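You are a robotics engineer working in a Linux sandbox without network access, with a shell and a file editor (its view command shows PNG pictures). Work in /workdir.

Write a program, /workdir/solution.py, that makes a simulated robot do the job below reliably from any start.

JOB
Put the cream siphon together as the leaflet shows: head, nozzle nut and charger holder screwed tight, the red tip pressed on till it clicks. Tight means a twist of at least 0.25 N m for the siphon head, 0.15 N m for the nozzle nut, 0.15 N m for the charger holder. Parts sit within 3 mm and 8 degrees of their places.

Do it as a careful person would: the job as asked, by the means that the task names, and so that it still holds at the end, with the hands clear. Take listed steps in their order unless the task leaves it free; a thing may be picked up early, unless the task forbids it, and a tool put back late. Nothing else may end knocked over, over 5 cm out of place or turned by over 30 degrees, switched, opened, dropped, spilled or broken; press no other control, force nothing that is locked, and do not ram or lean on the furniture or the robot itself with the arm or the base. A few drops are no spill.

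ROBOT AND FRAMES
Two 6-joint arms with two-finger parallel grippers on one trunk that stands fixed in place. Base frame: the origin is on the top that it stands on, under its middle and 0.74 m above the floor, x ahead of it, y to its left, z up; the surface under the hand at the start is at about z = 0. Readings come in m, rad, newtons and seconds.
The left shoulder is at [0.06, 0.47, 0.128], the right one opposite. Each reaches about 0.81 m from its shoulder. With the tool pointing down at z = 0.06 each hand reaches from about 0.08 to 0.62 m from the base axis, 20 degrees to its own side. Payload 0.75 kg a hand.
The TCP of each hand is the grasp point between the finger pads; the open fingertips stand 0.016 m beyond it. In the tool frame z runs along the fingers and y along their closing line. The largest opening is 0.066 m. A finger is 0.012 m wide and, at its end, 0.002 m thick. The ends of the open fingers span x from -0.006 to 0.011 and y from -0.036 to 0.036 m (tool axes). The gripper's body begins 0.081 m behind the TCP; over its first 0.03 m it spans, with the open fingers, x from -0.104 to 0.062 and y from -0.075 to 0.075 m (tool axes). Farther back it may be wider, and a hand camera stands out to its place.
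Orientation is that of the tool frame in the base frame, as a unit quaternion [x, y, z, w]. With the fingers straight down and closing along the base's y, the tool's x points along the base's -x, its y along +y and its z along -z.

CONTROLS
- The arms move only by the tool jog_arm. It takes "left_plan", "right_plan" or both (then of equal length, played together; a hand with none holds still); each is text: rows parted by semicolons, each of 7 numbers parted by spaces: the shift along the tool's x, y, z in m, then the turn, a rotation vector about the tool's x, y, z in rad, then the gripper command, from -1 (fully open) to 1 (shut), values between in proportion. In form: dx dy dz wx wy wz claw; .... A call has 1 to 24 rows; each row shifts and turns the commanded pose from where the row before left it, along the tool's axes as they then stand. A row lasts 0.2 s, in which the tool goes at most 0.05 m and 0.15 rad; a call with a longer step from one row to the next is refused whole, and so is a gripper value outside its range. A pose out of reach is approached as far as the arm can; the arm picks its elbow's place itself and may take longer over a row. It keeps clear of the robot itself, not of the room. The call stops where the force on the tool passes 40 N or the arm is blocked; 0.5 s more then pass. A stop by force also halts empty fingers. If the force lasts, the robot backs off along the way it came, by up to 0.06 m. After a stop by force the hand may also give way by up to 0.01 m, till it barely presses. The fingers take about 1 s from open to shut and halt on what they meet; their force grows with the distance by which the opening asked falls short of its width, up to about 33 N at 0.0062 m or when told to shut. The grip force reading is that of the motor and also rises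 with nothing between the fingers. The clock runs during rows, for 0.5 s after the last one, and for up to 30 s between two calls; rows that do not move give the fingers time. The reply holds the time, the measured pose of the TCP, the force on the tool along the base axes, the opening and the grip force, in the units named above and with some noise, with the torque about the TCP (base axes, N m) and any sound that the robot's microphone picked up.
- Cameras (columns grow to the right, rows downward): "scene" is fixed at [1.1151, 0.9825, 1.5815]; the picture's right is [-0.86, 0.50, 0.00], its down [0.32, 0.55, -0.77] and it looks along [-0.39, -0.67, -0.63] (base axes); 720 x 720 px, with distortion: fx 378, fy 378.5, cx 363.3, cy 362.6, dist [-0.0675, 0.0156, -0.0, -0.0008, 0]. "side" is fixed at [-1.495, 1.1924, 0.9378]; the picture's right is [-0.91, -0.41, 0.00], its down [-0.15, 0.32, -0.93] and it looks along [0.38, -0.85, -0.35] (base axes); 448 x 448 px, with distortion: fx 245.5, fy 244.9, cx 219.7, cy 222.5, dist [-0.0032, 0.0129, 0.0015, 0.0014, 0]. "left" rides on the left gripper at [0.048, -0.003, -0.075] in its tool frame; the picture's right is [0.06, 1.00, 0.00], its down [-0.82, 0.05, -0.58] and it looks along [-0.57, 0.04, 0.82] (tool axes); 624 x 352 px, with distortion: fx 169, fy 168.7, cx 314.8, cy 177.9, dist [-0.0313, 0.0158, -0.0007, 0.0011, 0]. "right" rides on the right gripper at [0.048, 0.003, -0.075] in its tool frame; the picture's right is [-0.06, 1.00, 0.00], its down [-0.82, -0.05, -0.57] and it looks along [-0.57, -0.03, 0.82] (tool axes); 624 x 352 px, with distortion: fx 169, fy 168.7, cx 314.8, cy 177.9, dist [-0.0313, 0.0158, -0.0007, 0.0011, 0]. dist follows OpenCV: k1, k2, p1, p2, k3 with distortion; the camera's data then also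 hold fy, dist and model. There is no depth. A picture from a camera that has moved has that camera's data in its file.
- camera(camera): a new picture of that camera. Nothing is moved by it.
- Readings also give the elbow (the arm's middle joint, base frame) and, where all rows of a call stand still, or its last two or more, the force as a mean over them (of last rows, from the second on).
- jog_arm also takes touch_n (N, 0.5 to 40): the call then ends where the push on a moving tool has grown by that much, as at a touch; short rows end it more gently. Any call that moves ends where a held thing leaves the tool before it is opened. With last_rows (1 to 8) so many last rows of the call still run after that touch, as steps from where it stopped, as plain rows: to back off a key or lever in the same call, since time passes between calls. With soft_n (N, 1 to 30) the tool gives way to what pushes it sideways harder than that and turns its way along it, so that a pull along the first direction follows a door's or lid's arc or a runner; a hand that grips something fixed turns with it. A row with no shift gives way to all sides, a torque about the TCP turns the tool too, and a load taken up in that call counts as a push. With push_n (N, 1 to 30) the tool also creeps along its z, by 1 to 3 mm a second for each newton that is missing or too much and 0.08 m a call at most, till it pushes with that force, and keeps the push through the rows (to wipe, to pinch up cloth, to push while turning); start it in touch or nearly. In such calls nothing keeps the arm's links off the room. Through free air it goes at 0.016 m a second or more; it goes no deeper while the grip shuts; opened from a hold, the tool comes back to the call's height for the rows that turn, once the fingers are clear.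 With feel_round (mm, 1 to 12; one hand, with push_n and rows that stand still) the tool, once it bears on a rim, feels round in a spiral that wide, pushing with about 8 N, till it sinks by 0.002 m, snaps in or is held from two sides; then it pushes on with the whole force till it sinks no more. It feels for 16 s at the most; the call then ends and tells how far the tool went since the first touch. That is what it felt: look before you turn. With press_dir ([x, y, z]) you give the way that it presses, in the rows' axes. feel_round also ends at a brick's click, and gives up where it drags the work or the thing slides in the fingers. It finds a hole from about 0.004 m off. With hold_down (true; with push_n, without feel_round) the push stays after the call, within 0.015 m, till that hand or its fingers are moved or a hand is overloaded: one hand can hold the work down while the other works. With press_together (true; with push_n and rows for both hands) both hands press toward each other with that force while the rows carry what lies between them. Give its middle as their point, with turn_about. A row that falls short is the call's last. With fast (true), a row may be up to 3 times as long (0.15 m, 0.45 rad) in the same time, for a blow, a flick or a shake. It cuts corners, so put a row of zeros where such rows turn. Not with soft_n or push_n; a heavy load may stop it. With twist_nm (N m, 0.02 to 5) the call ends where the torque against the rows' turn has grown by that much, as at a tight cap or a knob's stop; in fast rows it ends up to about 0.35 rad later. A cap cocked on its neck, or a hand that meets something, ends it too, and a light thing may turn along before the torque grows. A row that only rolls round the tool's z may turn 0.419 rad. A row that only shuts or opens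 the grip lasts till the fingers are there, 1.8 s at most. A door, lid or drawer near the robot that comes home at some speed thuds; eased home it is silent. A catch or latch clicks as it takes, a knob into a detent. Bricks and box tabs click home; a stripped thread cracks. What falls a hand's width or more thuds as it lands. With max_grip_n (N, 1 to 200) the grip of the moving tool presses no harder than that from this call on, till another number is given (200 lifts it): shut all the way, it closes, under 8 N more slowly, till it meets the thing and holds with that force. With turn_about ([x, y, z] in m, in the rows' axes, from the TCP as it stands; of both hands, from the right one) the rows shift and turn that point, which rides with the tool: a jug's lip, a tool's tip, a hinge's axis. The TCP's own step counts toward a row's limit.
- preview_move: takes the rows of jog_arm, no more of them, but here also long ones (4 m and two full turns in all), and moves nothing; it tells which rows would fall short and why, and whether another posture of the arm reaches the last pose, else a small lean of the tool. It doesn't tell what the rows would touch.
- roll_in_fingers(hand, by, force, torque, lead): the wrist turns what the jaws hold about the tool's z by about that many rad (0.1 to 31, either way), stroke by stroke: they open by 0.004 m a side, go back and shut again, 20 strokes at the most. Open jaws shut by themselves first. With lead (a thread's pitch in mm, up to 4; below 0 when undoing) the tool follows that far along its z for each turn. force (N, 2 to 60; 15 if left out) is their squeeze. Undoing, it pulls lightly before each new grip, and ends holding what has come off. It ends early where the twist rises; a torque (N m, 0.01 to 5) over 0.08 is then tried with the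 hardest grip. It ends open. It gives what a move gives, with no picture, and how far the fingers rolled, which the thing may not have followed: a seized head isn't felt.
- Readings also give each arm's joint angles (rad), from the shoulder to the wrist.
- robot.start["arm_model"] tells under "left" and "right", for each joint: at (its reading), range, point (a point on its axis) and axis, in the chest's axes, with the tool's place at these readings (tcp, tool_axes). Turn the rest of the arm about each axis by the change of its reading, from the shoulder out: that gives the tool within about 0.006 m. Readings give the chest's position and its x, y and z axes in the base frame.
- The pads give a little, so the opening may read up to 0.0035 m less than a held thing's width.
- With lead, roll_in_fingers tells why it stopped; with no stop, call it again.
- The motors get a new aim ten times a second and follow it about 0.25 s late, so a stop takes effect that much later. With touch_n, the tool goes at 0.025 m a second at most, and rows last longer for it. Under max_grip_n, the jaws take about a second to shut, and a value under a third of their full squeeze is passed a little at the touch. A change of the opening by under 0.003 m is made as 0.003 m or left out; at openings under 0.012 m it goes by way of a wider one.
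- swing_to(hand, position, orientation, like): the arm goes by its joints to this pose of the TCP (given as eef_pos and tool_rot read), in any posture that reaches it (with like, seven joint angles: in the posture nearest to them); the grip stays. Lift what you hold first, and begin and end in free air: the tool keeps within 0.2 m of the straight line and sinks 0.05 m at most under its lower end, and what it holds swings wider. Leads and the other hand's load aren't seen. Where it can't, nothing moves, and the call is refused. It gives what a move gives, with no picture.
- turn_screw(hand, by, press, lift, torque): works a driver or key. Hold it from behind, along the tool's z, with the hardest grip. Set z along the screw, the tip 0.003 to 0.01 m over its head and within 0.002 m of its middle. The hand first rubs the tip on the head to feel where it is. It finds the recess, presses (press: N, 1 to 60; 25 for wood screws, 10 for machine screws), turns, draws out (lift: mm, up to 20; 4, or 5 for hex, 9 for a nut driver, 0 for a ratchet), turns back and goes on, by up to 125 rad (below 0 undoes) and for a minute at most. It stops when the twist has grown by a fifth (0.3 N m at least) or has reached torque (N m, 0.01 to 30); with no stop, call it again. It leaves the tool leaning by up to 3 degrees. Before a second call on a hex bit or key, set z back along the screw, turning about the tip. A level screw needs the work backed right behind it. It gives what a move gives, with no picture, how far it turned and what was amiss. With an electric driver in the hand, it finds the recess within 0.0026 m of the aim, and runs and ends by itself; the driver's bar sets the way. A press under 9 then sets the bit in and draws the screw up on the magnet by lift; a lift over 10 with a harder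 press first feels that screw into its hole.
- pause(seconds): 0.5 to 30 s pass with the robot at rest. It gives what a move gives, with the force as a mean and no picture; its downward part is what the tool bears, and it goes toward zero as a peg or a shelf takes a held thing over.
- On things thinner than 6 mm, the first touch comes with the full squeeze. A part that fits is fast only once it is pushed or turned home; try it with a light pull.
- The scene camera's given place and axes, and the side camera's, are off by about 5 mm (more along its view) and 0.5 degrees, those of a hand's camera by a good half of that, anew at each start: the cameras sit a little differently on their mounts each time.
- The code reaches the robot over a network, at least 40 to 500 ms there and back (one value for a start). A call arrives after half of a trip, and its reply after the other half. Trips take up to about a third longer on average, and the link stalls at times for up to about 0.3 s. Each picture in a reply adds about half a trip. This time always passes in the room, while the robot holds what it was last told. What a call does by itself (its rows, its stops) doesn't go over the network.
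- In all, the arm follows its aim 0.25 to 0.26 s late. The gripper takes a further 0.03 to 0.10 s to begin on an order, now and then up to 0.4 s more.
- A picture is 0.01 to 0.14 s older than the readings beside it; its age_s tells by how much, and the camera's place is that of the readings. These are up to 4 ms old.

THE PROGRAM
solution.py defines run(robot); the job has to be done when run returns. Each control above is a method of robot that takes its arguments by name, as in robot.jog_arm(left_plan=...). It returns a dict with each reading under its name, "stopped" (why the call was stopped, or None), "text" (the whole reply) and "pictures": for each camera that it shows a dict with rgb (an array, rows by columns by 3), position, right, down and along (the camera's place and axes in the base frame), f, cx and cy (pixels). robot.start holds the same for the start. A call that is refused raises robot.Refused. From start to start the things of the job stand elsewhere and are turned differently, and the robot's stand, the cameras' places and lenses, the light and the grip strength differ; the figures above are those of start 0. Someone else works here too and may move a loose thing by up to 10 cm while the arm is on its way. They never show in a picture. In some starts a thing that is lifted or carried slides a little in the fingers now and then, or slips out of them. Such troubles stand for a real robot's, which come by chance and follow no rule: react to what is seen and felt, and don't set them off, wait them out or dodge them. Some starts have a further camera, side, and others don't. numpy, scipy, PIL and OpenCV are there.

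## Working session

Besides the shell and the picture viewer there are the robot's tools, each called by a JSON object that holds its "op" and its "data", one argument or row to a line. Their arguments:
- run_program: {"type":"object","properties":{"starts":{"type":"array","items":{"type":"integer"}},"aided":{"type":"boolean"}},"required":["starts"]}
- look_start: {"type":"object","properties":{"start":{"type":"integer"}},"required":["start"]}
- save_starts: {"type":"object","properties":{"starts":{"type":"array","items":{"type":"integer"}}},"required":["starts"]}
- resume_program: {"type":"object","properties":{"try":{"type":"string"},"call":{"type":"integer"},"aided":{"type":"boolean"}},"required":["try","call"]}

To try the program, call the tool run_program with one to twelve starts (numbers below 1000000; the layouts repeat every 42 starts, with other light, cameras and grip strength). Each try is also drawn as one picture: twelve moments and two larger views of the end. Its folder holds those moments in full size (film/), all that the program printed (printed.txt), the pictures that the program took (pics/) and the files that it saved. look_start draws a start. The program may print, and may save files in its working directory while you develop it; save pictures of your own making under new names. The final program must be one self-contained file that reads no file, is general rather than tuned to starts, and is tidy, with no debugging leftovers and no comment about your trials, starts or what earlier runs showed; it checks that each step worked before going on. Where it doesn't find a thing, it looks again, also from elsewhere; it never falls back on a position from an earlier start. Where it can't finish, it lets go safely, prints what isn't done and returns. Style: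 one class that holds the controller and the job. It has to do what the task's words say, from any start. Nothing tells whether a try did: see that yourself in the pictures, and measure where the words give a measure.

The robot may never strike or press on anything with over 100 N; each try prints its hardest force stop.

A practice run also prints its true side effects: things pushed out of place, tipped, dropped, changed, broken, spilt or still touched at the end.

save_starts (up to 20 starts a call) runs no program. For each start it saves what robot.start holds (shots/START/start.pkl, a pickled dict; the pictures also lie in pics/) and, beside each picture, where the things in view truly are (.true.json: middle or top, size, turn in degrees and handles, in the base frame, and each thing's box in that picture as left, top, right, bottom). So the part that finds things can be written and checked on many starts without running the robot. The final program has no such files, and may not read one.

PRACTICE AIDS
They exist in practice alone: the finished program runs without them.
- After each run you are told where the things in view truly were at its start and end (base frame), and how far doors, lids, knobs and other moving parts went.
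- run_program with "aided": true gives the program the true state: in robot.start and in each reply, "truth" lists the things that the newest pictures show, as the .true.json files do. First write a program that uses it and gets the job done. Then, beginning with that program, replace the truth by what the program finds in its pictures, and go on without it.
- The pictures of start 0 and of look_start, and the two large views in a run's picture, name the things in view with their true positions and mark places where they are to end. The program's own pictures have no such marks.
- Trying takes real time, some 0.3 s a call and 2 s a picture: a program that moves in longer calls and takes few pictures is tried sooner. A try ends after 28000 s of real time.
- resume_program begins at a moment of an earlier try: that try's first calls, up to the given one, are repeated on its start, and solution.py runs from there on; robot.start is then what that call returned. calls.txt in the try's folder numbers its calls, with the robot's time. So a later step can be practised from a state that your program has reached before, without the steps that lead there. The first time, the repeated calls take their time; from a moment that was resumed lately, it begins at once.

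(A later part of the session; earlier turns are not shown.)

```bash
cd /workdir && cat src/c_fit.py src/c_seek.py
```

```text
# ---------------------------------------------------------------- fitting outlines to pictures


def visible_outline(view, parts, screens, spacing=2.0):
    """The outline points of the parts (name: place) that the picture can show; the screens only hide."""
    eye, pieces = view.camera[:3, 3], []
    for name, place in parts.items():
        stride = max(1, round(spacing * length(middle_of(name, place) - eye) / view.lens.focal[0] / SAMPLE))
        for body in SHAPES[name]:
            M = place @ body.place
            points, tangents, normals, weights, contour = outline(body, apply(invert(M), eye), stride)
            pieces.append((apply(M, points), tangents @ M[:3, :3].T, normals @ M[:3, :3].T, weights, contour, np.full(len(points), name)))
    columns = [np.concatenate(column) for column in zip(*pieces)]
    points = columns[0]
    seen = in_sight(view, points)
    for name, place in {**screens, **parts}.items():
        for body in SHAPES[name]:
            back = invert(place @ body.place)
            seen[seen] = ~behind_solid(body, apply(back, eye), apply(back, points[seen]))
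    return [column[seen] for column in columns]


def edges_near(view, parts, screens, reach):
    """For each outline point the picture's edges across it, within reach pixels: their offsets and strengths."""
    points, tangents, normals, weights, contour, names = visible_outline(view, parts, screens)
    if len(points) < 4:
        return None
    pixels = project(view.lens, view.camera, points)
    slopes = np.stack([project(view.lens, view.camera, points + 1e-5 * e) - pixels for e in np.eye(3)], -1) / 1e-5
    along = unit((slopes @ tangents[..., None])[..., 0])
    across = along[:, ::-1] * (-1, 1)
    across *= np.where((across * (slopes @ normals[..., None])[..., 0]).sum(1) < 0, -1, 1)[:, None]
    steps = np.arange(-2 * reach - 3, 2 * reach + 4) / 2
    line = pixels[:, None] + across[:, None] * steps[:, None]
    colours = sum(sample(view.smooth, line + k * along[:, None]) for k in (-1.0, 0.0, 1.0)) / 3
    change = ndimage.convolve1d(length(colours[:, 2:] - colours[:, :-2]), [0.25, 0.5, 0.25], 1)
    before, here, after = change[:, 1:-3], change[:, 2:-2], change[:, 3:-1]
    peak = (here >= before) & (here > after)
    offsets = steps[3:-3] + peak * 0.25 * (after - before) / np.maximum(2 * here - before - after, 1e-6)
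    strengths = peak * here ** 2 / (here ** 2 + 5.0 ** 2)
    best = np.argsort(-strengths, 1)[:, :reach + 1]
    return Record(points=points, pixels=pixels, across=across, weights=weights, names=names, contour=contour, slopes=(across[:, None] @ slopes)[:, 0],
                  offsets=np.take_along_axis(offsets, best, 1), strengths=np.take_along_axis(strengths, best, 1))


def agreement(offsets, strengths, shift, width):
    return strengths * np.exp(-0.5 * ((offsets - shift[..., None]) / width) ** 2)


def group(parts, shift, tilt=0.0, spin=0.0, pivot=None):
    """Parts that move as one, with the spread of their place: shift (m), tilt and spin about the vertical (rad)."""
    name, place = next(iter(parts.items()))
    spread = np.r_[np.broadcast_to(shift, 3), tilt, tilt, spin] + 1e-6
    return Record(parts=dict(parts), spread=spread, pivot=middle_of(name, place) if pivot is None else np.array(pivot), score=0.0)


def fit(groups, views, screens=(), slack=0.0004, reaches=(6, 3, 2)):
    """Moves the groups till their outlines lie on the pictures' edges. Each camera may be off by its slack."""
    slack = np.broadcast_to(slack, len(views))
    spread = np.concatenate([g.spread for g in groups] + [np.repeat(slack + 1e-6, 3)])
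    total = np.zeros(len(spread))
    views = [Record(**vars(view)) for view in views]
    screens = dict(screens)
    for reach in reaches:
        everything = {**screens, **{name: place for g in groups for name, place in g.parts.items()}}
        found, blocks, owners = [], [], []
        for i, g in enumerate(groups):
            g.score, g.count, g.scatter = 0.0, 0, np.diag(g.spread ** 2)
            for j, view in enumerate(views):
                edges = edges_near(view, g.parts, everything, reach)
                if edges:
                    block = np.zeros((len(edges.points), len(spread)))
                    block[:, 6 * i:6 * i + 6] = np.hstack([edges.slopes, np.cross(edges.points - g.pivot, edges.slopes)])
                    block[:, 6 * len(groups) + 3 * j:][:, :3] = -edges.slopes
                    found.append(edges)
                    blocks.append(block)
                    owners.append(np.full(len(block), i))
        if not found:
            return groups
        J, owner = np.vstack(blocks), np.concatenate(owners)
        offsets, strengths, weights = (np.concatenate([getattr(e, key) for e in found]) for key in ("offsets", "strengths", "weights"))
        change = np.zeros(len(spread))
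        for width in np.geomspace(0.5 * reach, max(0.5, 0.2 * reach), 10):
            shares = agreement(offsets, strengths, J @ change, width)
            shares *= (0.4 * weights / width ** 2 / (shares.sum(1) + 0.15))[:, None]
            information = J.T @ (J * shares.sum(1)[:, None]) + np.diag(spread ** -2)
            change = np.linalg.solve(information, J.T @ (shares * offsets).sum(1) - total / spread ** 2)
        total += change
        met, scatter = agreement(offsets, strengths, J @ change, 0.7).max(1), np.linalg.inv(information)
        for i, g in enumerate(groups):
            shift, R = change[6 * i:6 * i + 3], rotation(change[6 * i + 3:6 * i + 6])
            g.parts = {name: pose(R, g.pivot + shift - R @ g.pivot) @ place for name, place in g.parts.items()}
            g.pivot, g.count, g.scatter = g.pivot + shift, (owner == i).sum(), scatter[6 * i:6 * i + 6, 6 * i:6 * i + 6]
            g.score = (met * weights)[owner == i].sum() / (weights[owner == i].sum() + 5)
        for view, shift in zip(views, change[6 * len(groups):].reshape(-1, 3)):
            view.camera = shifted(view.camera, shift)
            view.hands = [(to_tool @ pose(p=-shift), hulls) for to_tool, hulls in view.hands[:1]] + view.hands[1:]
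    return groups




def edge_maps(view):
    """For eight directions, how plainly an edge runs across that direction at each pixel."""
    if not hasattr(view, "edges"):
        gx, gy = (cv2.Sobel(view.smooth, cv2.CV_32F, *order, scale=0.125) for order in ((1, 0), (0, 1)))
        xx, xy, yy = (gx * gx).sum(2), (gx * gy).sum(2), (gy * gy).sum(2)
        doubled = np.arange(8)[:, None, None] * np.pi / 4
        maps = ((xx - yy) * np.cos(doubled) + 2 * xy * np.sin(doubled)) / (xx + yy + 4.0 ** 2)
        view.edges = np.float16([cv2.GaussianBlur(np.float32(np.maximum(m, 0) ** 2 + 0.5 * np.minimum(m, 0)), (0, 0), 0.7) for m in maps])
    return view.edges


def sweep(view, parts, screens, reach):
    """How well the parts' outline meets the picture's edges when shifted by up to reach pixels each way."""
    points, tangents, _, weights, _, _ = visible_outline(view, parts, screens, 2.5)
    total = np.zeros((2 * reach + 1, 2 * reach + 1), np.float32)
    pixels = project(view.lens, view.camera, points)
    along = project(view.lens, view.camera, points + 1e-4 * tangents) - pixels
    directions = np.round(np.arctan2(along[:, 0], -along[:, 1]) * 8 / np.pi).astype(int) % 8
    maps = np.pad(edge_maps(view), ((0, 0), (reach, reach), (reach, reach)))
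    for (x, y), direction, weight in zip(np.round(pixels).astype(int), directions, weights):
        total += np.float32(weight) * maps[direction, y:y + 2 * reach + 1, x:x + 2 * reach + 1]
    return total / (weights.sum() + 10)


def search(parts, views, screens, span, rise=0.004):
    """The shift, within the span and the rise, that best lays the parts' outlines on the pictures' edges; and its score."""
    middle = middle_of(*next(iter(parts.items())))
    shifts = np.stack(np.meshgrid(*(np.arange(-round(r / MM), round(r / MM) + 1) * MM for r in (span, span, rise))), -1).reshape(-1, 3)
    scores = -0.03 * ((shifts / (span, span, rise + 1e-6)) ** 2).sum(1)
    for view in views:
        moves = project(view.lens, view.camera, middle + shifts) - project(view.lens, view.camera, middle)
        reach = int(min(np.abs(moves).max(), 80)) + 2
        spread = cv2.dilate(sweep(view, parts, screens, reach), np.ones((2 + (len(views) > 1),) * 2))
        scores += ndimage.map_coordinates(spread, (moves + reach).T[::-1], order=1) / len(views)
    return shifts[scores.argmax()], scores.max()
# ---------------------------------------------------------------- seeking parts on the table

SPOT = 0.003  # the map of the table in which parts are sought
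SPOTS = np.stack(np.meshgrid(np.arange(-0.09, 0.66, SPOT), np.arange(-0.6, 0.6, SPOT), [0.0], indexing="ij"), -1)[:, :, 0]
TINTS = ("blue", "yellow", "red", "pink", "black", "steel", "busy", "green", "board")
# The patches that each part makes: tint, size, and the heights over the table at which to look (mm).
LOOKS = {"tip": [("red", 7, (8, 19))], "gasket": [("blue", 16, (8, 19))], "holder": [("black", 12, (13, 24))],
         "bottle": [("busy", 18, (142,)), ("black", 18, (13,))], "head": [("steel", 18, (32, 44))],
         "piston": [("yellow", 4, (8, 13, 24, 32))], "charger": [("pink", 6, (8, 19, 44))], "nut": [("steel", 8, (13, 24))]}


def ramp(values, none, full):
    return np.clip((values - none) / (full - none), 0, 1)


def table_colours(view):
    """The logarithms of the colours that the picture shows on the middle of the table."""
    points = SPOTS[60:180:6, 80:320:6].reshape(-1, 3)
    return np.log(sample(view.smooth, project(view.lens, view.camera, points)) + 5)[in_sight(view, points)]


def tint_maps(view, wood):
    """How much each pixel has of each tint, judged against the colour of the wood; last, whether it is free of the hands."""
    if not hasattr(view, "tints"):
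        colours = np.log(view.smooth + 5) - np.float32(wood)
        red, yellow = colours[..., 0] - colours[..., 1], colours[..., 1] - colours[..., 2]
        light = colours.mean(2) - float(np.median(np.r_[(table_colours(view) - wood).mean(1), 0]))
        gx, gy = (cv2.Sobel(light, cv2.CV_32F, *order, scale=0.125) for order in ((1, 0), (0, 1)))
        xx, xy, yy = (cv2.GaussianBlur(m, (0, 0), 2.0) for m in (gx * gx, gx * gy, gy * gy))
        busy = ramp(np.sqrt(np.abs(xx + yy - np.hypot(xx - yy, 2 * xy)) / 2), 0.012, 0.05)
        grid = np.dstack(np.meshgrid(*(np.arange(2.5, size, 6) for size in view.lens.size)))
        free = in_sight(view, apply(view.camera, 0.6 * rays_of(view.lens, grid)), 4).reshape(grid.shape[:2])
        view.tints = np.uint8(255 * np.dstack([
            ramp(red + yellow, -0.5, -0.75) * ramp(light, 0.3, 0.1), ramp(yellow, 0.16, 0.3) * ramp(np.abs(red), 0.3, 0.2), ramp(red, 0.3, 0.45),
            ramp(red - yellow, 0.15, 0.23) * ramp(red, 0.33, 0.25), ramp(light, -0.2, -0.5) * ramp(np.abs(red + 0.1), 0.3, 0.2),
            (ramp(red + yellow, -0.18, -0.36) + busy) / 2, busy, ramp(red - yellow, -0.2, -0.35) * ramp(red, -0.15, -0.3),
            ramp(yellow, -0.2, 0.2) * ramp(red, -0.2, 0), cv2.resize(np.float32(free), tuple(view.lens.size)) > 0.99]))
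    return view.tints


def votes(views, woods, points):
    """For a sheet of points, the mean of each tint over the pictures that show them."""
    total = 0
    for view in views:
        pixels = np.round(project(view.lens, view.camera, points)).clip(0, view.lens.size - 1).astype(int)
        tints = np.float32(tint_maps(view, woods[view.hand])[pixels[..., 1], pixels[..., 0]]) / 255
        inside = ((pixels > 0) & (pixels < view.lens.size - 1)).all(-1)
        total = total + tints * np.float32(tints[..., -1] * inside * 0.3 / length(points - view.camera[:3, 3]).clip(0.25))[..., None]
    return dict(zip(TINTS + ("weight",), np.moveaxis(np.dstack([total[..., :-1] / (total[..., -1:] + 0.6), total[..., -1]]), -1, 0)))


def patches(shares, size):
    """How plainly a patch of this size (m) stands out from all round it."""
    smooth = ndimage.gaussian_filter(shares, 0.7 * size / SPOT)
    return smooth - ndimage.grey_opening(smooth, 2 * int(2.2 * size / SPOT + 2) + 1)


def board_pose(shares):
    """The place of the rectangle whose inside differs most from its outside, just by its edge."""
    best = (-np.inf,)
    middle = (np.array(shares.shape[::-1]) - 1) / 2
    for angle in np.radians(np.arange(0, 180, 1.0)):
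        size = max(shares.shape)
        R = turn(2, -angle)[:2, :2]
        warp = np.column_stack([R, middle - R @ (size / 2, size / 2)])
        turned = cv2.warpAffine(shares, warp, (size, size), flags=cv2.WARP_INVERSE_MAP | cv2.INTER_LINEAR, borderMode=cv2.BORDER_REPLICATE)
        sizes = [2 * np.round(BOARD_SIZE[::-1] / SPOT / 2 - 0.5).astype(int) + 1 + grow for grow in (-8, 0, 8)]
        sums = np.diff([cv2.boxFilter(turned, -1, tuple(box), normalize=False) for box in sizes], axis=0)
        inner, outer = sums / np.diff(np.prod(sizes, 1))[:, None, None]
        _, contrast, _, spot = cv2.minMaxLoc(inner - outer)
        best = max(best, (contrast, angle, *(warp @ (*spot, 1))[::-1]))
    return pose(turn(2, best[1]), SPOTS[0, 0] + SPOT * np.array([*best[2:], 0]))


def peaks(name, layers, allowed):
    """The spots that look most like the part, best first, with how much they do."""
    likeness = np.mean([np.max([patches(layers(z)[tint], size * MM) for z in heights], 0) for tint, size, heights in LOOKS[name]], 0) * allowed
    for _ in range(8):
        top = np.unravel_index(likeness.argmax(), likeness.shape)
        strength = likeness[top]
        if strength < 0.08:
            return
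        around = length(SPOTS - SPOTS[top])
        labels = ndimage.label((likeness > 0.6 * strength) & (around < max(0.03, min(HEIGHT[name], 0.06))))[0]
        patch = labels == labels[top]
        yield np.average(SPOTS[patch], 0, likeness[patch]), strength
        likeness[ndimage.binary_dilation(patch, iterations=3)] = 0


def attitudes(name):
    """The ways in which the part can rest on something level: its axes, and the height of its middle."""
    headings, half = np.arange(16) * np.pi / 8, HEIGHT[name] / 2
    ways = [(turn(2, heading), half) for heading in (headings if name == "head" else [0])]
    if name in ("gasket", "piston", "holder"):
        ways.append((turn(0, np.pi), half))
    if name in ("piston", "nut", "charger", "holder", "tip"):
        ways += [(turn(2, heading) @ turn(1, np.pi / 2), RADIUS[name]) for heading in headings]
    return ways


def lowest(name, place):
    rings = SHAPES[name][0].rings
    return place[2, 3] + (rings[:, 1] * place[2, 2] - rings[:, 0] * length(place[2, :2])).min()


def bore_shows(place, views):
    """How plainly the pictures show a dark bore in the holder's first end; negative where they show that end shut."""
    evidence = 0.0
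    disc = apply(place, [(0, 0, 0)] + [(0.005 * np.cos(a), 0.005 * np.sin(a), 0) for a in range(6)])
    wall = apply(place, np.outer(np.linspace(0.015, 0.06, 7), UP))
    for view in views:
        toward = view.camera[:3, 3] - disc[0]
        facing = -unit(toward) @ place[:3, 2]
        side = wall + RADIUS["holder"] * unit(toward - place[:3, 2] * (toward @ place[:3, 2]))
        if facing > 0.3 and in_sight(view, np.vstack([disc, side])).all():
            end, flank = (np.median(sample(view.smooth, project(view.lens, view.camera, points))) + 3 for points in (disc, side))
            evidence += (ramp(end / flank, 0.85, 0.5) * 2 - 1) * ramp(facing / length(toward), 1.0, 5.0)
    return evidence
```

```bash
cd /workdir && cat src/d_motion.py
```

```text
# ---------------------------------------------------------------- the job

CELL = 0.01  # the map of what stands round the parts
MAP_CORNER = np.array([-0.3, -0.8, 0.0])
MAP_X, MAP_Y = np.meshgrid(MAP_CORNER[0] + CELL * np.arange(120), MAP_CORNER[1] + CELL * np.arange(161), indexing="ij")
BOARD, BOARD_SIZE = 0.01, np.array([0.5, 0.28])  # the parts lie on the table or on a board this thick and large
NEST = np.array([0.1245, 0.067, 0.0])  # the board has a round nest about here and one opposite
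FOUND, SURE = 0.38, 0.52  # the shares of an outline that must lie on edges
MARGIN = 0.02  # kept from everything on the way
GAP = 0.008  # between an open finger and the part
APPROACH, LIFT, HOVER = 0.04, 0.035, 0.03  # the straight stretches to a grasp, up from it, and down to a mouth
# Poses of the right hand for the first pictures (x, y, z, heading, tilt, lean); the left hand mirrors them.
SURVEY = [(0.33, -0.40, 0.29, 0.8, 0.6, -0.2), (0.22, -0.45, 0.22, 1.4, 0.6, 0.1), (0.14, -0.36, 0.30, 2.5, 0.0, -0.3),
          (0.12, -0.30, 0.24, 1.4, 0.7, -0.1), (0.14, -0.20, 0.26, 0.4, 0.7, 0.3), (0.22, -0.28, 0.23, 1.5, -0.4, -0.6),
          (0.31, -0.24, 0.28, 2.8, -0.3, 0.3), (0.25, 0.00, 0.22, 2.6, -0.3, -0.2), (0.13, -0.07, 0.23, -0.2, -0.2, -0.3),
          (0.24, -0.13, 0.28, -0.6, -0.2, 0.2), (0.29, -0.14, 0.22, 0.1, 0.3, 0.0)]
REST = (0.24, -0.42, 0.28, 0.3, 0.0, 0.0)


class SiphonJob:
    """The controller of both arms and the steps of the leaflet."""

    class Trouble(Exception):
        """A step did not go as it should."""

    def __init__(self, robot):
        self.robot = robot
        self.random = np.random.default_rng(0)
        self.arms = {}
        for hand, side in SIDE.items():
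            model, picture = robot.start["arm_model"][hand], robot.start["pictures"][hand]
            q = np.delete(model["at"], 2)
            self.arms[hand] = Record(side=side, q=q, aim=chain(side, q)[0], play=np.zeros(6), grip=-1.0, opening=WIDEST, load=None,
                                     strained=False,
                                     errors=np.zeros(len(ERROR_SPREAD)), lens=lens_of(picture),
                                     mount=invert(chain(side, q)[0]) @ picture_pose(picture))
        self.places = {}  # where the parts that are in no hand stand or lie
        self.built = ["bottle"]
        self.board = np.eye(4)
        self.set_relief(np.where(MAP_X > 0.47, 0.27, 0.15))

    # ------------------------------------------------------------ moving

    def call(self, name, **arguments):
        reply = getattr(self.robot, name)(**arguments)
        for hand, arm in self.arms.items():
            if hand + "_eef_pos" in reply:
                q = np.delete(reply[hand + "_joint angles"], 2)
                J = jacobian(arm.side, q)[:3]
                rest = reply[hand + "_eef_pos"] - chain(arm.side, q)[0][:3, 3]
                arm.q = q + np.linalg.solve(J.T @ J + 0.03 * np.eye(6), J.T @ rest)
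                arm.opening = reply[hand + "_grip_width"]
        return reply

    def tool(self, hand):
        arm = self.arms[hand]
        return true_tool(arm.side, arm.errors, arm.q)

    def angles(self, hand, tools):
        """The joint readings, in both wrist postures, at which the tool truly has these poses."""
        arm = self.arms[hand]
        q = postures(arm.side, invert(foot_pose(arm.side, arm.errors)) @ tools) - arm.errors[:6]
        return q - arm.errors[6:12] * weight_torque(arm.side, q)

    def aimed(self, hand):
        arm = self.arms[hand]
        q = nearest(postures(arm.side, arm.aim), arm.q)
        return arm.q if np.isnan(q).any() or np.abs(q - arm.q).max() > 0.5 else q

    def send(self, hand, aims, grip=None, **options):
        """Plays commanded poses as rows, and keeps track of the commanded pose."""
        arm = self.arms[hand]
        arm.grip = arm.grip if grip is None else grip
        steps = []
        for before, after in zip([arm.aim, *aims], aims):
            step = invert(before) @ after
            only_rolls = length(step[:3, 3]) + length(step[2, :2]) < 1e-7
            count = int(max(length(step[:3, 3]) / 0.048, length(rotvec(step[:3, :3])) / (0.415 if only_rolls else 0.145))) + 1
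            steps += list(between(before, after, np.arange(1, count + 1) / count))
        for batch in np.array_split(steps, (len(steps) + 23) // 24):
            moves = invert(np.array([arm.aim, *batch[:-1]])) @ batch
            rows = np.column_stack([moves[:, :3, 3], rotvec(moves[:, :3, :3]), np.full(len(batch), arm.grip)])
            reply = self.call("jog_arm", **{hand + "_plan": "; ".join(" ".join(f"{v:.6f}" for v in row) for row in rows)}, **options)
            arm.aim = batch[-1]
            if reply["stopped"]:
                arm.aim, arm.play, arm.strained = chain(arm.side, arm.q)[0], np.zeros(6), True
                break
        return reply

    def follow(self, hand, path, grip=None, hop=0.0, **options):
        """Moves the joints along a path of readings, leading each joint by its dead band.

        The arm ignores the least changes of its aim, unless they come with a hop."""
        arm = self.arms[hand]
        start, aimed = arm.q, self.aimed(hand)
        play, aims = arm.play, []
        for before, q in zip([start, *path], path):
            play = np.clip(play + 8 * (q - before), -PLAY, PLAY)
            aims.append(q + aimed - start + play - arm.play)
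        aims, arm.play = list(chain(arm.side, aims)[0]), play
        return self.send(hand, [shifted(aims[0], hop * UP)] * bool(hop) + aims, grip, **options)

    def line(self, hand, goal, step=0.015, start=None):
        """Joint readings along the straight way of the tool to the goal, or None."""
        arm = self.arms[hand]
        path = [arm.q if start is None else start]
        here = true_tool(arm.side, arm.errors, path[0])
        move = invert(here) @ goal
        count = int(max(length(move[:3, 3]), 0.15 * length(rotvec(move[:3, :3]))) / step) + 1
        for options in self.angles(hand, between(here, goal, np.arange(1, count + 1) / count)):
            path.append(nearest(options, path[-1]))
        path = np.array(path[1:])
        return path if ((path > LOWEST) & (path < HIGHEST)).all() else None

    def glide(self, hand, goal, step=0.015, grip=None, **options):
        path = self.line(hand, goal, step)
        if path is None:
            raise self.Trouble(f"the {hand} hand cannot reach on")
        return self.follow(hand, path, grip, **options)

    def settle(self, hand, goal, within=0.0005, point=PAD, rise=0.001, tries=8):
        """Brings a point of the tool to its goal in small corrections, judged by the readings."""
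        arm = self.arms[hand]
        for _ in range(tries):
            tool = self.tool(hand)
            miss, askew = apply(goal, point) - apply(tool, point), rotvec(goal[:3, :3] @ tool[:3, :3].T)
            self.note("   settle", (miss * 1000).round(1), (askew * 1000).round())
            if length(miss[:2]) < within and abs(miss[2]) < rise and length(askew) < 0.035:
                return True
            miss[2] -= np.clip(miss[2], -rise / 2, rise / 2)
            weights = 1 / np.array([0.0001, 0.0001, 0.0002, 0.01, 0.01, 0.01])
            J = jacobian(arm.side, arm.q + arm.errors[:6], point) * weights[:, None]
            change = np.linalg.solve(J.T @ J + np.diag([1e4, 1e5, 1e4, 3e3, 3e3, 1e3]), J.T @ (np.r_[miss, askew] * weights))
            self.follow(hand, [arm.q + 0.8 * change], hop=0.002)
        return False

    def set_grip(self, hand, opening=None, **options):
        """Opens the fingers that far, or shuts them."""
        arm = self.arms[hand]
        grip = 1.0 if opening is None else float(np.clip(1 - 2 * opening / WIDEST, -1, 1))
        return self.send(hand, [arm.aim], grip, **options)

    # ------------------------------------------------------------ keeping clear

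    def set_relief(self, heights):
        """Makes the distance map from the heights of what stands on the table, and from the robot's trunk."""
        z = CELL * np.arange(50)
        trunk = np.hypot(MAP_X[..., None] + 0.25 * (z - 0.1).clip(0), MAP_Y[..., None]) < np.where(z < 0.1, 0.05, 0.03)
        feet = np.hypot(MAP_X - SHOULDER[0], np.abs(MAP_Y) - SHOULDER[1])[..., None] < np.where(z < 0.03, 0.11, 0.075) * (z < 0.15)
        self.field = np.float32(CELL * (ndimage.distance_transform_edt(~(trunk | feet | (z < heights[..., None]))) - 0.5))

    def balls(self, hand, q, opening=None, loaded=True):
        """Centres and radii of the balls that cover the hand, what it holds, and the arm."""
        arm = self.arms[hand]
        own = hand_balls(arm.opening if opening is None else opening)
        if loaded and arm.load:
            held = part_balls(arm.load.name)
            own = np.vstack([own, np.column_stack([apply(arm.load.place, held[:, :3]), held[:, 3]])])
        tool, _, pivots = chain(arm.side, np.atleast_2d(q) + arm.errors[:6])
        shares = np.linspace(0, 1, 7)[:-1, None]
        links = [pivots[:, [a]] * (1 - s) + pivots[:, [b]] * s for a, b, s in ((2, 3, shares), (2, 0, shares[:3]))]
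        centres = apply(foot_pose(arm.side, arm.errors), np.concatenate([apply(tool, own[:, :3]), *links], 1))
        return centres, np.r_[own[:, 3], np.full(9, 0.045)]

    def without(self, *names):
        return {name: place for name, place in self.places.items() if name not in names}

    def past_board(self, points):
        """How far the points lie outside the board's edge; negative over the board."""
        sides = np.abs(apply(invert(self.board), points)[..., :2]) - BOARD_SIZE / 2
        return length(sides.clip(0)) + sides.max(-1).clip(max=0)

    def clearance(self, hand, q, opening=None, loaded=True, things=None, sink=0.0, alone=False):
        """For each set of readings the least distance of the arm from things, the table and the other arm.

        For the fingers and their load, the table and the board count as lower by the sink."""
        centres, radii = self.balls(hand, q, opening, loaded)
        cells = np.moveaxis((centres - MAP_CORNER) / CELL, -1, 0)
        z = centres[..., 2].copy()
        z[:, :2 * len(FINGER_BALLS)] += sink
        z[:, len(hand_balls(0)):-9] += sink
        room = np.minimum(z, np.hypot(self.past_board(centres).clip(0), (z - BOARD).clip(0)))
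        room = np.minimum(room, ndimage.map_coordinates(self.field, cells, order=1, mode="nearest"))
        for name, place in (self.places if things is None else things).items():
            room = np.minimum(room, distance_to(name, place, centres))
        if not alone:
            (others,), sizes = self.balls(OTHER[hand], self.arms[OTHER[hand]].q)
            squares = (centres ** 2).sum(-1)[..., None] + (others ** 2).sum(-1) - 2 * centres @ others.T
            room = np.minimum(room, (np.sqrt(squares.clip(0)) - sizes).min(-1))
        return (room - radii).min(1)

    def reachable(self, hand, ways, spare=0.1):
        """Readings for each way (tool poses in a row) in its easier wrist posture, and its cost; infinite where there is none."""
        arm = self.arms[hand]
        q = np.swapaxes(self.angles(hand, ways), 1, 2)
        fine = ((q > LOWEST + spare) & (q < HIGHEST - spare)).all(-1) & (q[..., 2] > 0.55) & (np.abs(q[..., 4]) > 0.25)
        fine &= (np.abs(q[..., 3]) < 2.0) & (np.abs(q[..., 0] - 1) < 1.7) & (np.abs(q - q[:, :, :1]).max(-1) < 1.2)
        strain = 3 * (1.0 - q[..., 2]).clip(0) + 0.3 * q[..., 3] ** 2 + 2 * (0.6 - np.abs(q[..., 4])).clip(0)
        cost = np.where(fine, 0.1 * length((q - arm.q) * TRAVEL) + strain, np.inf).max(-1)
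        return q[np.arange(len(q)), cost.argmin(-1)], cost.min(-1)

    def rank(self, hand, ways, opening, things, alone=True):
        """Readings and costs of the ways, with narrow places counted in."""
        q, cost = self.reachable(hand, ways)
        fine = np.isfinite(cost)
        if fine.any():
            room = self.clearance(hand, q[fine].reshape(-1, 6), opening, False, things, 0.005, alone).reshape(fine.sum(), -1)
            cost[fine] += np.where(room.min(1) > 0, (0.012 / (room.clip(0) + 0.002)).mean(1), np.inf)
        return q, cost

    def plan(self, hand, goal):
        """Corners of a free way through joint space to the goal, or None."""
        arm = self.arms[hand]
        ends = np.array([arm.q, goal])
        room = self.clearance(hand, ends)

        def free(a, b):
            q = np.linspace(a, b, int(length((b - a) * TRAVEL) / 0.05) + 3)
            needed = (room - 0.002 + 0.04 * length((q[:, None] - ends) * TRAVEL)).min(1).clip(max=MARGIN)
            return (self.clearance(hand, q) > needed).all()

        if free(*ends):
            return [goal]
        tools = true_tool(arm.side, arm.errors, ends)
        nodes = [*ends, self.rest_angles(hand)]
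        for end, tool in zip(ends, tools):
            lifts = [z * UP - back * tool[:3, 2] for z in (0, 0.04, 0.09, 0.16) for back in (0, 0.05, 0.11) if z + back]
            nodes += [nearest(options, end) for options in self.angles(hand, shifted(tool, np.array(lifts)))]
            nodes += list(end - np.outer((0.12, 0.25, 0.45), (0, 1, 0, 0, 0, 0)))
        shares = self.random.random((70, 1))
        nodes += list(ends[0] * shares + ends[1] * (1 - shares) + self.random.normal((0, -0.3, 0, 0, 0, 0), (0.3, 0.25, 0.3, 0.3, 0.4, 0.5), (70, 6)))
        extra = np.array(nodes[2:])
        extra = extra[((extra > LOWEST + 0.08) & (extra < HIGHEST - 0.08)).all(1) & (extra[:, 2] > 0.55)]
        nodes = np.vstack([ends, extra[self.clearance(hand, extra) > min(MARGIN, room.min() + 0.004)]])
        costs, checked = length((nodes[:, None] - nodes) * TRAVEL) + 0.15, set()
        costs[0, 1] = costs[1, 0] = np.inf
        for _ in range(300):
            before = csgraph.dijkstra(costs, indices=1, return_predecessors=True)[1]
            if before[0] < 0:
                return None
            way = [0]
            while way[-1] != 1:
                way.append(before[way[-1]])
            for a, b in zip(way, way[1:]):
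                if (a, b) not in checked and not free(nodes[a], nodes[b]):
                    costs[a, b] = costs[b, a] = np.inf
                    break
                checked.add((a, b))
            else:
                return list(nodes[way[1:]])
        return None

    def travel(self, hand, goal, corners=None):
        """Goes to the readings by a free way."""
        arm = self.arms[hand]
        corners = corners or self.plan(hand, goal)
        if corners is None:
            raise self.Trouble(f"no free way for the {hand} arm")
        if arm.strained:
            self.swing(hand, arm.q)
        path = []
        for a, b in zip([arm.q, *corners], corners):
            tools = chain(arm.side, np.linspace(a, b, 12))[0]
            steps = invert(tools[:-1]) @ tools[1:]
            count = int(11 * max(length(steps[:, :3, 3]).max() / 0.042, length(rotvec(steps[:, :3, :3])).max() / 0.135) * (1.3 if arm.load else 1)) + 1
            path += list(a + np.outer(np.r_[0.35, np.arange(1, count), count - 0.35, count] / count, b - a))
        if self.follow(hand, path)["stopped"]:
            raise self.Trouble(f"the {hand} arm met something on its way")
        if np.abs(arm.q - goal).max() > 0.15:
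            self.swing(hand, goal)

    def swing(self, hand, q):
        """Sets the commanded pose anew, to that of these joint angles."""
        arm = self.arms[hand]
        aim = chain(arm.side, q)[0]
        try:
            self.call("swing_to", hand=hand, position=aim[:3, 3].tolist(), orientation=Rotation.from_matrix(aim[:3, :3]).as_quat().tolist(),
                      like=np.insert(q, 2, 0.0).tolist())
            arm.aim, arm.play, arm.strained = aim, np.zeros(6), False
        except self.robot.Refused:
            if np.abs(arm.q - q).max() > 0.15:
                raise self.Trouble(f"the {hand} arm is not in the posture that was planned")

    def posed(self, hand, x, y, z, heading, tilt, lean):
        """The readings for a pose given for the right hand; mirrored for the left."""
        mirror = -SIDE[hand]
        return self.angles(hand, pose(pointing(mirror * heading, tilt, mirror * lean), (x, mirror * y, z)))[0]

    def rest_angles(self, hand):
        return self.posed(hand, *REST)

    def rest(self, hand):
        if np.abs(self.arms[hand].q - self.rest_angles(hand)).max() > 0.1:
            self.travel(hand, self.rest_angles(hand))

    # ------------------------------------------------------------ seeing

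    def view_from(self, hand, picture=None, q=None):
        """What goes with a picture of this hand: the true place of its camera, and the hands in its way."""
        arm = self.arms[hand]
        view = Record(hand=hand, lens=arm.lens, readings={h: a.q for h, a in self.arms.items()},
                      hulls={h: hand_hulls(a.opening + 0.002 * bool(a.load), h != hand) for h, a in self.arms.items()})
        if picture:
            arm.q = nearest(postures(arm.side, picture_pose(picture) @ invert(arm.mount)), arm.q)
            view.rgb = np.ascontiguousarray(picture["rgb"], np.uint8)
            view.smooth = cv2.GaussianBlur(255 * (np.float32(view.rgb) / 255) ** 0.75, (0, 0), 0.6)
        view.readings[hand] = arm.q if q is None else q
        return self.place_view(view)

    def place_view(self, view):
        tools = {h: true_tool(a.side, a.errors, view.readings[h]) for h, a in self.arms.items()}
        arm = self.arms[view.hand]
        view.camera = tools[view.hand] @ true_mount(arm.errors, arm.mount)
        view.hands = [(invert(tools[h]), view.hulls[h]) for h in (view.hand, OTHER[view.hand])]
        return view

    def look(self, hand):
        return self.view_from(hand, self.call("camera", camera=hand)["pictures"][hand])

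    def survey(self):
        """Pictures of the whole table from both hands."""
        views = []
        for hand in self.arms:
            self.rest(OTHER[hand])
            for spot in SURVEY:
                if not self.places or self.clearance(hand, self.posed(hand, *spot))[0] > MARGIN:
                    self.travel(hand, self.posed(hand, *spot))
                    views.append(self.look(hand))
        self.rest(hand)
        return views

    def calibrate(self, views):
        """Finds the errors of both arms from the pictures, and returns the points of the room that are well fixed."""
        readings = np.array([view.readings[view.hand] for view in views])
        hands = np.array([view.hand for view in views])

        def cameras_of(errors):
            cameras = np.zeros((len(views), 4, 4))
            for (hand, arm), own in zip(self.arms.items(), errors.reshape(2, -1)):
                cameras[hands == hand] = true_tool(arm.side, own, readings[hands == hand]) @ true_mount(own, arm.mount)
            return cameras

        found, spread = [features(view) for view in views], np.tile(ERROR_SPREAD, 2)
        errors = np.zeros(len(spread))
        for gate, widest, steps in ((0.16, 10, 14), (0.016, 2, 8), (0.011, 1, 6)):
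            picture, track, rays = tracks(found, cameras_of(errors), gate)
            errors, points, scatter, miss = adjust_bundle(cameras_of, errors, spread, picture, track, rays, views[0].lens.focal[0],
                                                          np.geomspace(widest, 0.3, steps).clip(0.5))
            self.note("calibrated", len(points), np.median(miss), np.bincount(picture, miss < 1))
        for arm, own in zip(self.arms.values(), errors.reshape(2, -1)):
            arm.errors = own
        for view in views:
            self.place_view(view)
        return points[(scatter < 0.01) & (np.bincount(track, miss < 1.0) >= 3)]
```

```bash
cd /workdir && cat src/e_see.py src/f_hands.py
```

```text
    def take_stock(self):
        """Calibrates the arms, and finds the board, the parts and what stands round them."""
        views = self.survey()
        self.read_room(views, self.calibrate(views))

    def read_room(self, views, points):
        self.woods = {hand: np.median(np.vstack([table_colours(view) for view in views if view.hand == hand]), 0) for hand in self.arms}
        tints = votes(views, self.woods, SPOTS + BOARD * UP)
        self.board = board_pose(tints["board"])
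        self.set_relief(np.zeros(MAP_X.shape))
        self.seek(LOOKS, views)
        for name, side in (("nest", 1), ("other nest", -1)):
            found = self.match(name, apply(self.board, side * NEST), views)
            self.places.update(found.parts if found else {})
        self.map_room(points, tints["green"] > 0.3)

    def best_views(self, views, point, count, things):
        """The nearest pictures in which nothing hides the point."""
        def cost(view):
            line = point + np.outer(np.linspace(0, 1, 60), view.camera[:3, 3] - point)
            return length(line[-1] - point) + sum(distance_to(name, place, line).min() < 0.005 for name, place in things.items())
        return sorted((view for view in views if in_sight(view, point[None], margin=8)[0]), key=cost)[:count]

    def match(self, name, spot, views):
        """The best fit of the part, in any way that it can rest, near a spot of the table."""
        things = {other: place for other, place in self.without(name).items() if distance_to(other, place, spot) < HEIGHT[other] + 0.03}
        views = self.best_views(views, spot + (BOARD + min(HEIGHT[name] / 2, 2 * RADIUS[name])) * UP, 7, things)
        edge = self.past_board(spot)
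        outward = unit([self.past_board(spot + MM * e) - edge for e in np.eye(3)])
        guesses = []
        for R, height in attitudes(name) if views else ():
            reach = RADIUS[name] * abs(R[2, 2]) + HEIGHT[name] / 2 * abs(R[:, 2] @ outward)
            by_edge = abs(edge) < reach + 0.008
            for slope in (0, min(0.45, 0.8 * BOARD / reach)) if by_edge and reach > 0.012 else (0,):
                axes = rotation(slope * np.cross(UP, outward)) @ R
                guess = pose(axes, spot + (height + BOARD * (0.5 if by_edge else edge < 0)) * UP - axes[:, 2] * HEIGHT[name] / 2)
                shift, score = search({name: guess}, views[:4], {}, 0.008 + 0.5 * RADIUS[name], 0.004 + 0.004 * by_edge)
                guesses.append((score, shifted(guess, shift)))
        guesses.sort(key=lambda guess: -guess[0])
        places = [place for _, place in guesses[:3]]
        places += [end_over_end(name, place) for place in places[:1] if abs(place[2, 2]) < 0.6]
        if name == "holder":
            places = [max(place, end_over_end(name, place), key=lambda way: bore_shows(way, views)) for place in places]
        fits = [fit([group({name: place}, 0.004, 0.06, 0.15)], views, things, reaches=(5, 3, 2))[0] for place in places]
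        self.note("   match", name, spot, [(round(float(g.score), 2), round(float(g.parts[name][2, 2]), 1)) for g in fits])
        fits = [found for found in fits if not any(within(other, place, found.pivot, 0.002) for other, place in things.items())]
        return max(fits, key=lambda found: found.score, default=None)

    def seek(self, names, views, near=None):
        """Finds loose parts in the pictures, if asked only near a point; returns those that were not found."""
        layers = cache(lambda z: votes(views, self.woods, SPOTS + z * MM * UP))
        missing = []
        for name in names:
            allowed = ndimage.map_coordinates(self.field, np.moveaxis((SPOTS + 0.025 * UP - MAP_CORNER) / CELL, -1, 0), order=1) > 0
            allowed &= near is None or length((SPOTS - near)[..., :2]) < 0.16
            for other, place in self.without(name).items():
                allowed &= ~within(other, place, SPOTS + middle_of(other, place)[2] * UP, 0.003) | (place[2, 3] > 0.1)
            best = (-np.inf, None)
            for spot, strength in peaks(name, layers, allowed):
                found = self.match(name, spot, views)
                if found and found.score > FOUND and found.score + strength / 3 > best[0]:
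                    best = (found.score + strength / 3, found)
                    if found.score > SURE:
                        break
            if best[1]:
                self.places[name] = best[1].parts[name]
                self.note("found", name, best[1].score, middle_of(name, self.places[name]), self.places[name][:3, 2])
            else:
                missing.append(name)
        return missing

    def map_room(self, points, cloth):
        """Takes what stands higher than the board, and is no part, for an obstacle."""
        points = points[(points[:, 2] > 0.04) & (points[:, 2] < 0.3)]
        for name, place in self.places.items():
            points = points[distance_to(name, place, points) > 0.025]
        for hand in self.arms:
            (centres,), radii = self.balls(hand, self.rest_angles(hand))
            points = points[(length(points[:, None] - centres) - radii).min(1) > 0.03]
        points = points[(length(points[:, :2]) > 0.1) & (length(np.abs(points[:, :2]) - SHOULDER[:2]) > 0.15)]
        points = points[cKDTree(points).query_ball_point(points, 0.04, return_length=True) >= 3]
        heights = np.zeros(MAP_X.shape)
        heights[tuple(np.round((SPOTS[cloth] - MAP_CORNER) / CELL).astype(int).T[:2])] = 0.06
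        for x, y, z in points:
            near = np.hypot(MAP_X - x, MAP_Y - y) < 0.02
            heights[near] = np.maximum(heights[near], z + 0.01)
        self.heights = ndimage.grey_closing(heights, 9)
        self.set_relief(self.heights)
        self.note("relief", len(points))

    def vantage(self, hand, marks, near, heights, unlike=(), skip=(), facing=(0, 0, 0), room=0.025):
        """Readings from which the hand's camera sees the marks, from about that near and from another side than before."""
        arm, n = self.arms[hand], 4000
        middle = marks.mean(0)
        rise, bearing = self.random.uniform(*heights, n), self.random.uniform(-np.pi, np.pi, n)
        away = np.column_stack([np.cos(rise) * np.cos(bearing), np.cos(rise) * np.sin(bearing), np.sin(rise)])
        far = near * self.random.uniform(1, 2.2, n)
        aside = self.random.uniform((-0.5, -0.55), (0.5, 0.45), (n, 2))
        cameras = frame(-away, np.cross(-away, UP)) @ turn(2, self.random.uniform(-np.pi, np.pi, n))
        cameras = cameras @ np.swapaxes(frame(np.column_stack([aside, np.ones(n)])), 1, 2)
        tools = pose(cameras, middle + away * far[:, None]) @ invert(true_mount(arm.errors, arm.mount))
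        q, cost = self.reachable(hand, tools[:, None])
        q = q[:, 0]
        cost += 2.5 * np.log(far / near) + 0.3 * length(aside) - 3 * (away @ facing).clip(max=0.7)
        for eye in unlike:
            cost += 2.0 * np.abs(away @ unit(eye - middle)) ** 4
        order = np.argsort(cost)[:np.isfinite(cost).sum()]
        for batch in np.array_split(order, len(order) // 40 + 1):
            for i in batch[self.clearance(hand, q[batch], sink=-0.02) > room] if len(batch) else ():
                view = self.view_from(hand, q=q[i])
                hidden = ~in_sight(view, marks, margin=6)
                for name, place in self.places.items():
                    if name not in skip:
                        line = middle + np.outer(np.linspace(0, 1, 40), view.camera[:3, 3] - middle)
                        hidden |= distance_to(name, place, line).min() < 0.008
                corners = not hidden.any() and self.plan(hand, q[i])
                if corners:
                    return corners
        return None

    def look_at(self, hand, marks, near, heights, unlike=(), skip=(), facing=(0, 0, 0)):
        corners = self.vantage(hand, marks, near, heights, unlike, skip, facing)
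        if corners is None:
            return None
        self.travel(hand, corners[-1], corners)
        return self.look(hand)

    def look_round(self, name, count, near, views=()):
        """More pictures of the place where a part should be, each from another side."""
        place, views = self.places[name], list(views)
        marks = apply(place, [(0, 0, 0), (0, 0, HEIGHT[name])] + [(RADIUS[name] * np.cos(a), RADIUS[name] * np.sin(a), HEIGHT[name] / 2) for a in range(6)])
        hands = sorted(self.arms, key=lambda hand: -SIDE[hand] * place[1, 3])
        for _ in range(count):
            facing = -place[:3, 2] * (name == "holder" and not views)
            for hand in hands:
                view = self.look_at(hand, marks, near, (0.55, 1.2), [view.camera[:3, 3] for view in views], [name], facing)
                if view:
                    views.append(view)
                    break
        return views

    def locate(self, name):
        """Finds the exact place of a loose part; seeks it round about, then on the whole table, if it is no longer there."""
        for _ in range(3):
            if name in self.places:
                spot = middle_of(name, self.places[name]) * (1, 1, 0)
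                views = self.look_round(name, 2, 0.1 + HEIGHT[name] / 2)
                found = self.match(name, spot, views)
                if found and found.score > SURE - 0.05:
                    self.places.update(found.parts)
                    return
                if not self.seek([name], self.look_round(name, 3, 0.22, views[1:]), spot):
                    continue
                del self.places[name]
            self.seek([name], self.survey())
        raise self.Trouble(f"the {name} is nowhere to be seen")

    # ------------------------------------------------------------ taking and giving

    def grasps(self, name, headings, tilts, height=None, depth=None, across=PAD[0]):
        """Tool poses in the part's frame, with the fingers to both sides of its axis."""
        grip = GRIPS[name]
        R = pointing(headings, tilts)
        return pose(R, UP * (height or grip.height) - R @ np.array([across, grip.aside, FINGERTIP - (depth or grip.depth)]))

    def seat(self, name):
        """The frame at the mouth that the part goes into or over."""
        base, point, _ = SEATS[name]
        return pose(self.upright(), apply(self.places[base], point))

    def upright(self):
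        return frame(self.places["bottle"][:3, 2], self.places.get("head", np.eye(4))[:3, 0])

    def set_down_ways(self, hand, name, grasp, mouth, depth):
        """The readings and costs with which the held part can go down at the mouth, for all headings."""
        spins = pose(turn(2, np.linspace(-np.pi, np.pi, 72, endpoint=False)))
        levels = pose(p=np.outer([HOVER, 0, -depth], UP))
        ways = mouth @ levels @ spins[:, None] @ grasp
        ways = np.concatenate([ways, ways[:, -1:] @ pose(p=(0, 0, -0.03))], 1)
        return self.rank(hand, ways, GRIPS[name].width + 0.008, self.without(name))

    def choose_grasp(self, name, mouth, depth):
        """The hand, and the grasp in the part's frame, with which the part is best taken and brought to the mouth."""
        place, grip = self.places[name], GRIPS[name]
        up = place[2, :3]
        if up[2] > 0.6:
            headings, tilts = np.linspace(-np.pi, np.pi, 48, endpoint=False), np.linspace(-0.2, grip.tilt, 6)
        else:
            headings, tilts = np.arctan2(-up[1], -up[0]) + np.add.outer([0, np.pi], [-0.15, 0, 0.15]).ravel(), np.linspace(0.95, 1.95, 6)
            tilts = np.r_[tilts, -tilts]
        if name == "head":
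            headings = headings[np.abs(np.cos(headings)) > 0.75]
        best = (np.inf,)
        for hand in self.arms:
            for tilt in tilts:
                grasps = self.grasps(name, headings, tilt)
                ways = place @ grasps[:, None] @ pose(p=np.outer([-APPROACH, -APPROACH / 2, 0], UP))
                ways = np.concatenate([ways, shifted(ways[:, -1:], LIFT * UP)], 1)
                q, cost = self.rank(hand, ways, min(WIDEST, grip.width + 2 * GAP), self.without(name))
                cost += 4 * np.abs(ways[:, 0, 2, 1]) + 0.5 * (1 + ways[:, 0, 2, 2]) + 1.5 * (tilt < -0.5) + grip.level * abs(tilt)
                i = cost.argmin()
                if cost[i] < best[0]:
                    total = cost[i] + self.set_down_ways(hand, name, grasps[i], mouth, depth)[1].min()
                    if total < best[0]:
                        best = (total, hand, grasps[i], q[i, 0], tilt)
        if len(best) == 1:
            raise self.Trouble(f"no hand can take the {name} and bring it to its place")
        self.note("grasp", name, best[1], "cost", best[0], "tilt", best[4], best[3].round(2))
        return best[1:4]

    def regrasp(self, name, grasp, tool):
        """The pose of the tool for this grasp, with the round part's frame turned to suit the tool's heading."""
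        place = self.places[name]
        side = place[:3, :3].T @ tool[:3, 1]
        return place @ pose(turn(2, np.arctan2(side[1], side[0]) - np.arctan2(grasp[1, 1], grasp[0, 1]))) @ grasp

    def refit(self, name, views, shift=0.003, tilt=0.03, slack=0.0004):
        """Fits a part anew near its known place; tells how well it fits."""
        place = self.places[name]
        lying = abs(place[2, 2]) < 0.6
        found, = fit([group({name: place}, (shift, shift, min(shift, 0.001)), tilt, 0.1 if lying or name == "head" else 0)], views,
                     self.screens(name), slack)
        self.note("refit", name, found.score, (middle_of(name, found.parts[name]) - middle_of(name, place)) * 1000)
        self.places[name] = found.parts[name]
        return found.score

    def screens(self, name):
        """The parts that may hide this one."""
        middle = middle_of(name, self.places[name])
        return {other: place for other, place in self.places.items() if other != name and distance_to(other, place, middle) < 0.12}

    def take(self, name, mouth, depth):
        """Takes a loose part up, and returns the hand that holds it."""
        grip = GRIPS[name]
        hand, grasp, q = self.choose_grasp(name, mouth, depth)
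        arm = self.arms[hand]
        self.rest(OTHER[hand])
        self.set_grip(hand, grip.width + 2 * GAP, max_grip_n=200)
        self.travel(hand, q)
        for back in (0.6 * APPROACH, 0):
            self.refit(name, [self.look(hand)], 0.002, 0.01, slack=0)
            goal = self.regrasp(name, grasp, self.tool(hand)) @ pose(p=(0, 0, -back))
            self.glide(hand, goal, 0.006)
            self.settle(hand, goal, 0.0007)
        place = invert(self.tool(hand)) @ self.places[name]
        self.set_grip(hand, max_grip_n=grip.force)
        self.note("width", arm.opening)
        arm.load = Record(name=name, place=centred(place, grip))
        del self.places[name]
        self.glide(hand, shifted(self.tool(hand), LIFT * UP), 0.006)
        return hand

    def sight(self, hand, views, target):
        """Fits the held part and the parts of the target to pictures of both hands."""
        load = self.arms[hand].load
        tool = self.tool(hand)
        held = group({load.name: tool @ load.place}, 0.0015, 0.05, 0.05 * (load.name == "head"), apply(tool, PAD))
        fixed = group({name: self.places[name] for name in target}, 0.002, 0.01, 0.02 * ("head" in target))
        before = fixed.pivot, held.pivot
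        fit([held, fixed], views, {name: self.places[name] for name in self.built if name not in target},
            [0.0 if view.hand == hand else 0.003 for view in views])
        self.note("sight", held.score, (held.pivot - before[1]) * 1000, fixed.score, (fixed.pivot - before[0]) * 1000)
        load.place = invert(tool) @ held.parts[load.name]
        move = fixed.parts[target[0]] @ invert(self.places[target[0]])
        for name in self.built:
            self.places[name] = move @ self.places[name]

    def over(self, hand, mouth, height):
        """The tool's pose that puts the held part in line with the mouth, its end that high over it."""
        load = self.arms[hand].load
        part = self.tool(hand) @ load.place
        return pose(frame(mouth[:3, 2], part[:3, 0]), apply(mouth, height * UP)) @ invert(load.place)

    def offset(self, hand, mouth):
        """Where the held part's end is in the frame of the mouth."""
        return (invert(mouth) @ self.tool(hand) @ self.arms[hand].load.place)[:3, 3]

    def bring(self, hand, mouth, depth):
        load = self.arms[hand].load
        q, cost = self.set_down_ways(hand, load.name, invert(load.place), mouth, depth)
        if np.isinf(cost.min()):
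            raise self.Trouble(f"the {load.name} cannot be brought to its place")
        self.note("bring", cost.min(), q[cost.argmin(), 0].round(2))
        self.travel(hand, q[cost.argmin(), 0])

    def lower(self, hand, mouth, height, within=0.0004):
        """Brings the held part in line with the mouth, that high over it, coming from above."""
        if self.offset(hand, mouth)[2] > height + 0.004:
            self.glide(hand, self.over(hand, mouth, height + 0.002), 0.004)
        done = self.settle(hand, self.over(hand, mouth, height), within, self.arms[hand].load.place[:3, 3], 0.0015)
        self.note("lowered", height * 1000, done, self.offset(hand, mouth) * 1000)

    def sink(self, hand, mouth, depth, step=0.003):
        """Lowers the held part step by step till it is that deep in the mouth or rests on something, and tells how deep it got."""
        arm = self.arms[hand]
        height, behind, easy = self.offset(hand, mouth)[2], 0.0, (arm.aim, arm.play)
        while height > 0.0005 - depth and behind < 0.0045:
            asked = min(step, height + depth + 0.001)
            reply = self.glide(hand, self.over(hand, mouth, height - asked), 0.004)
            gained = height - self.offset(hand, mouth)[2]
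            height, behind = height - gained, max(0.0, behind + asked - 1.5 * gained)
            if behind < 0.003:
                easy = (arm.aim, arm.play)
            self.note("   sink", self.offset(hand, mouth) * 1000, behind * 1000, reply[hand + "_ft_force"])
        if behind >= 0.003:
            self.send(hand, [easy[0]])
            arm.play = easy[1]
        return -height

    def work_spot(self):
        """A free place for the bottle, where one hand can screw from above while the other holds the bottle; and the former hand."""
        here = self.places["bottle"][:3, 3]
        spots = np.array([here * (1, 1, 0)] + [(x, y, 0) for x in np.arange(0.13, 0.42, 0.015) for y in np.arange(-0.3, 0.301, 0.015)])
        edge = self.past_board(spots)
        spots[:, 2] = BOARD * (edge < 0)
        free = np.min([distance_to(name, place, spots) for name, place in self.without(*self.built).items()], 0)
        free = np.minimum(free, ndimage.map_coordinates(self.field, ((spots + 0.06 * UP - MAP_CORNER) / CELL).T, order=1))
        reaches = length(spots[:, None, :2] - SHOULDER[:2] * [(1, 1), (1, -1)])
        near, far = reaches.min(1), reaches.max(1)
        cost = 20 * (near - 0.42).clip(0) + 12 * (far - 0.58).clip(0) + 15 * (0.12 - free).clip(0) + 10 * (0.2 - spots[:, 0]).clip(0)
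        cost += 1.0 * length(spots - here) + 0.4 * (np.arange(len(spots)) > 0)
        cost[(np.abs(edge) < 0.038) | (free < 0.06) | (near > 0.455)] = np.inf
        best = (np.inf,)
        for i in np.argsort(cost)[:60]:
            hand = list(self.arms)[reaches[i].argmin()]
            total = cost[i] + self.holds(OTHER[hand], pose(p=spots[i]))[2].min() if cost[i] < best[0] - 0.8 else np.inf
            if total < best[0]:
                best = (total, spots[i], hand, cost[i], free[i])
        self.note("spot", best)
        return best[1:3]

    def holds(self, hand, place):
        """Grasps round the bottle's body that leave the other hand room above, with their readings and costs."""
        headings = np.linspace(-np.pi, np.pi, 48, endpoint=False)
        grasps = np.vstack([self.grasps("bottle", headings, tilt, 0.095, 0.013) for tilt in (1.25, 1.4, 1.55, -1.1, -1.3, -1.5)])
        ways = place @ grasps[:, None] @ pose(p=np.outer([-0.06, -0.03, 0], UP))
        return (grasps, *self.rank(hand, ways, WIDEST, {**self.without(*self.built), "sweep": place}))

    def let_go(self, hand, back=APPROACH):
        arm = self.arms[hand]
        self.places[arm.load.name] = self.tool(hand) @ arm.load.place
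        arm.load = None
        self.set_grip(hand, arm.opening + 0.012)
        goal = self.tool(hand) @ pose(p=(0, 0, -back))
        self.glide(hand, goal, 0.005)
        self.settle(hand, goal, 0.005, rise=0.008)
        arm.strained = True
```

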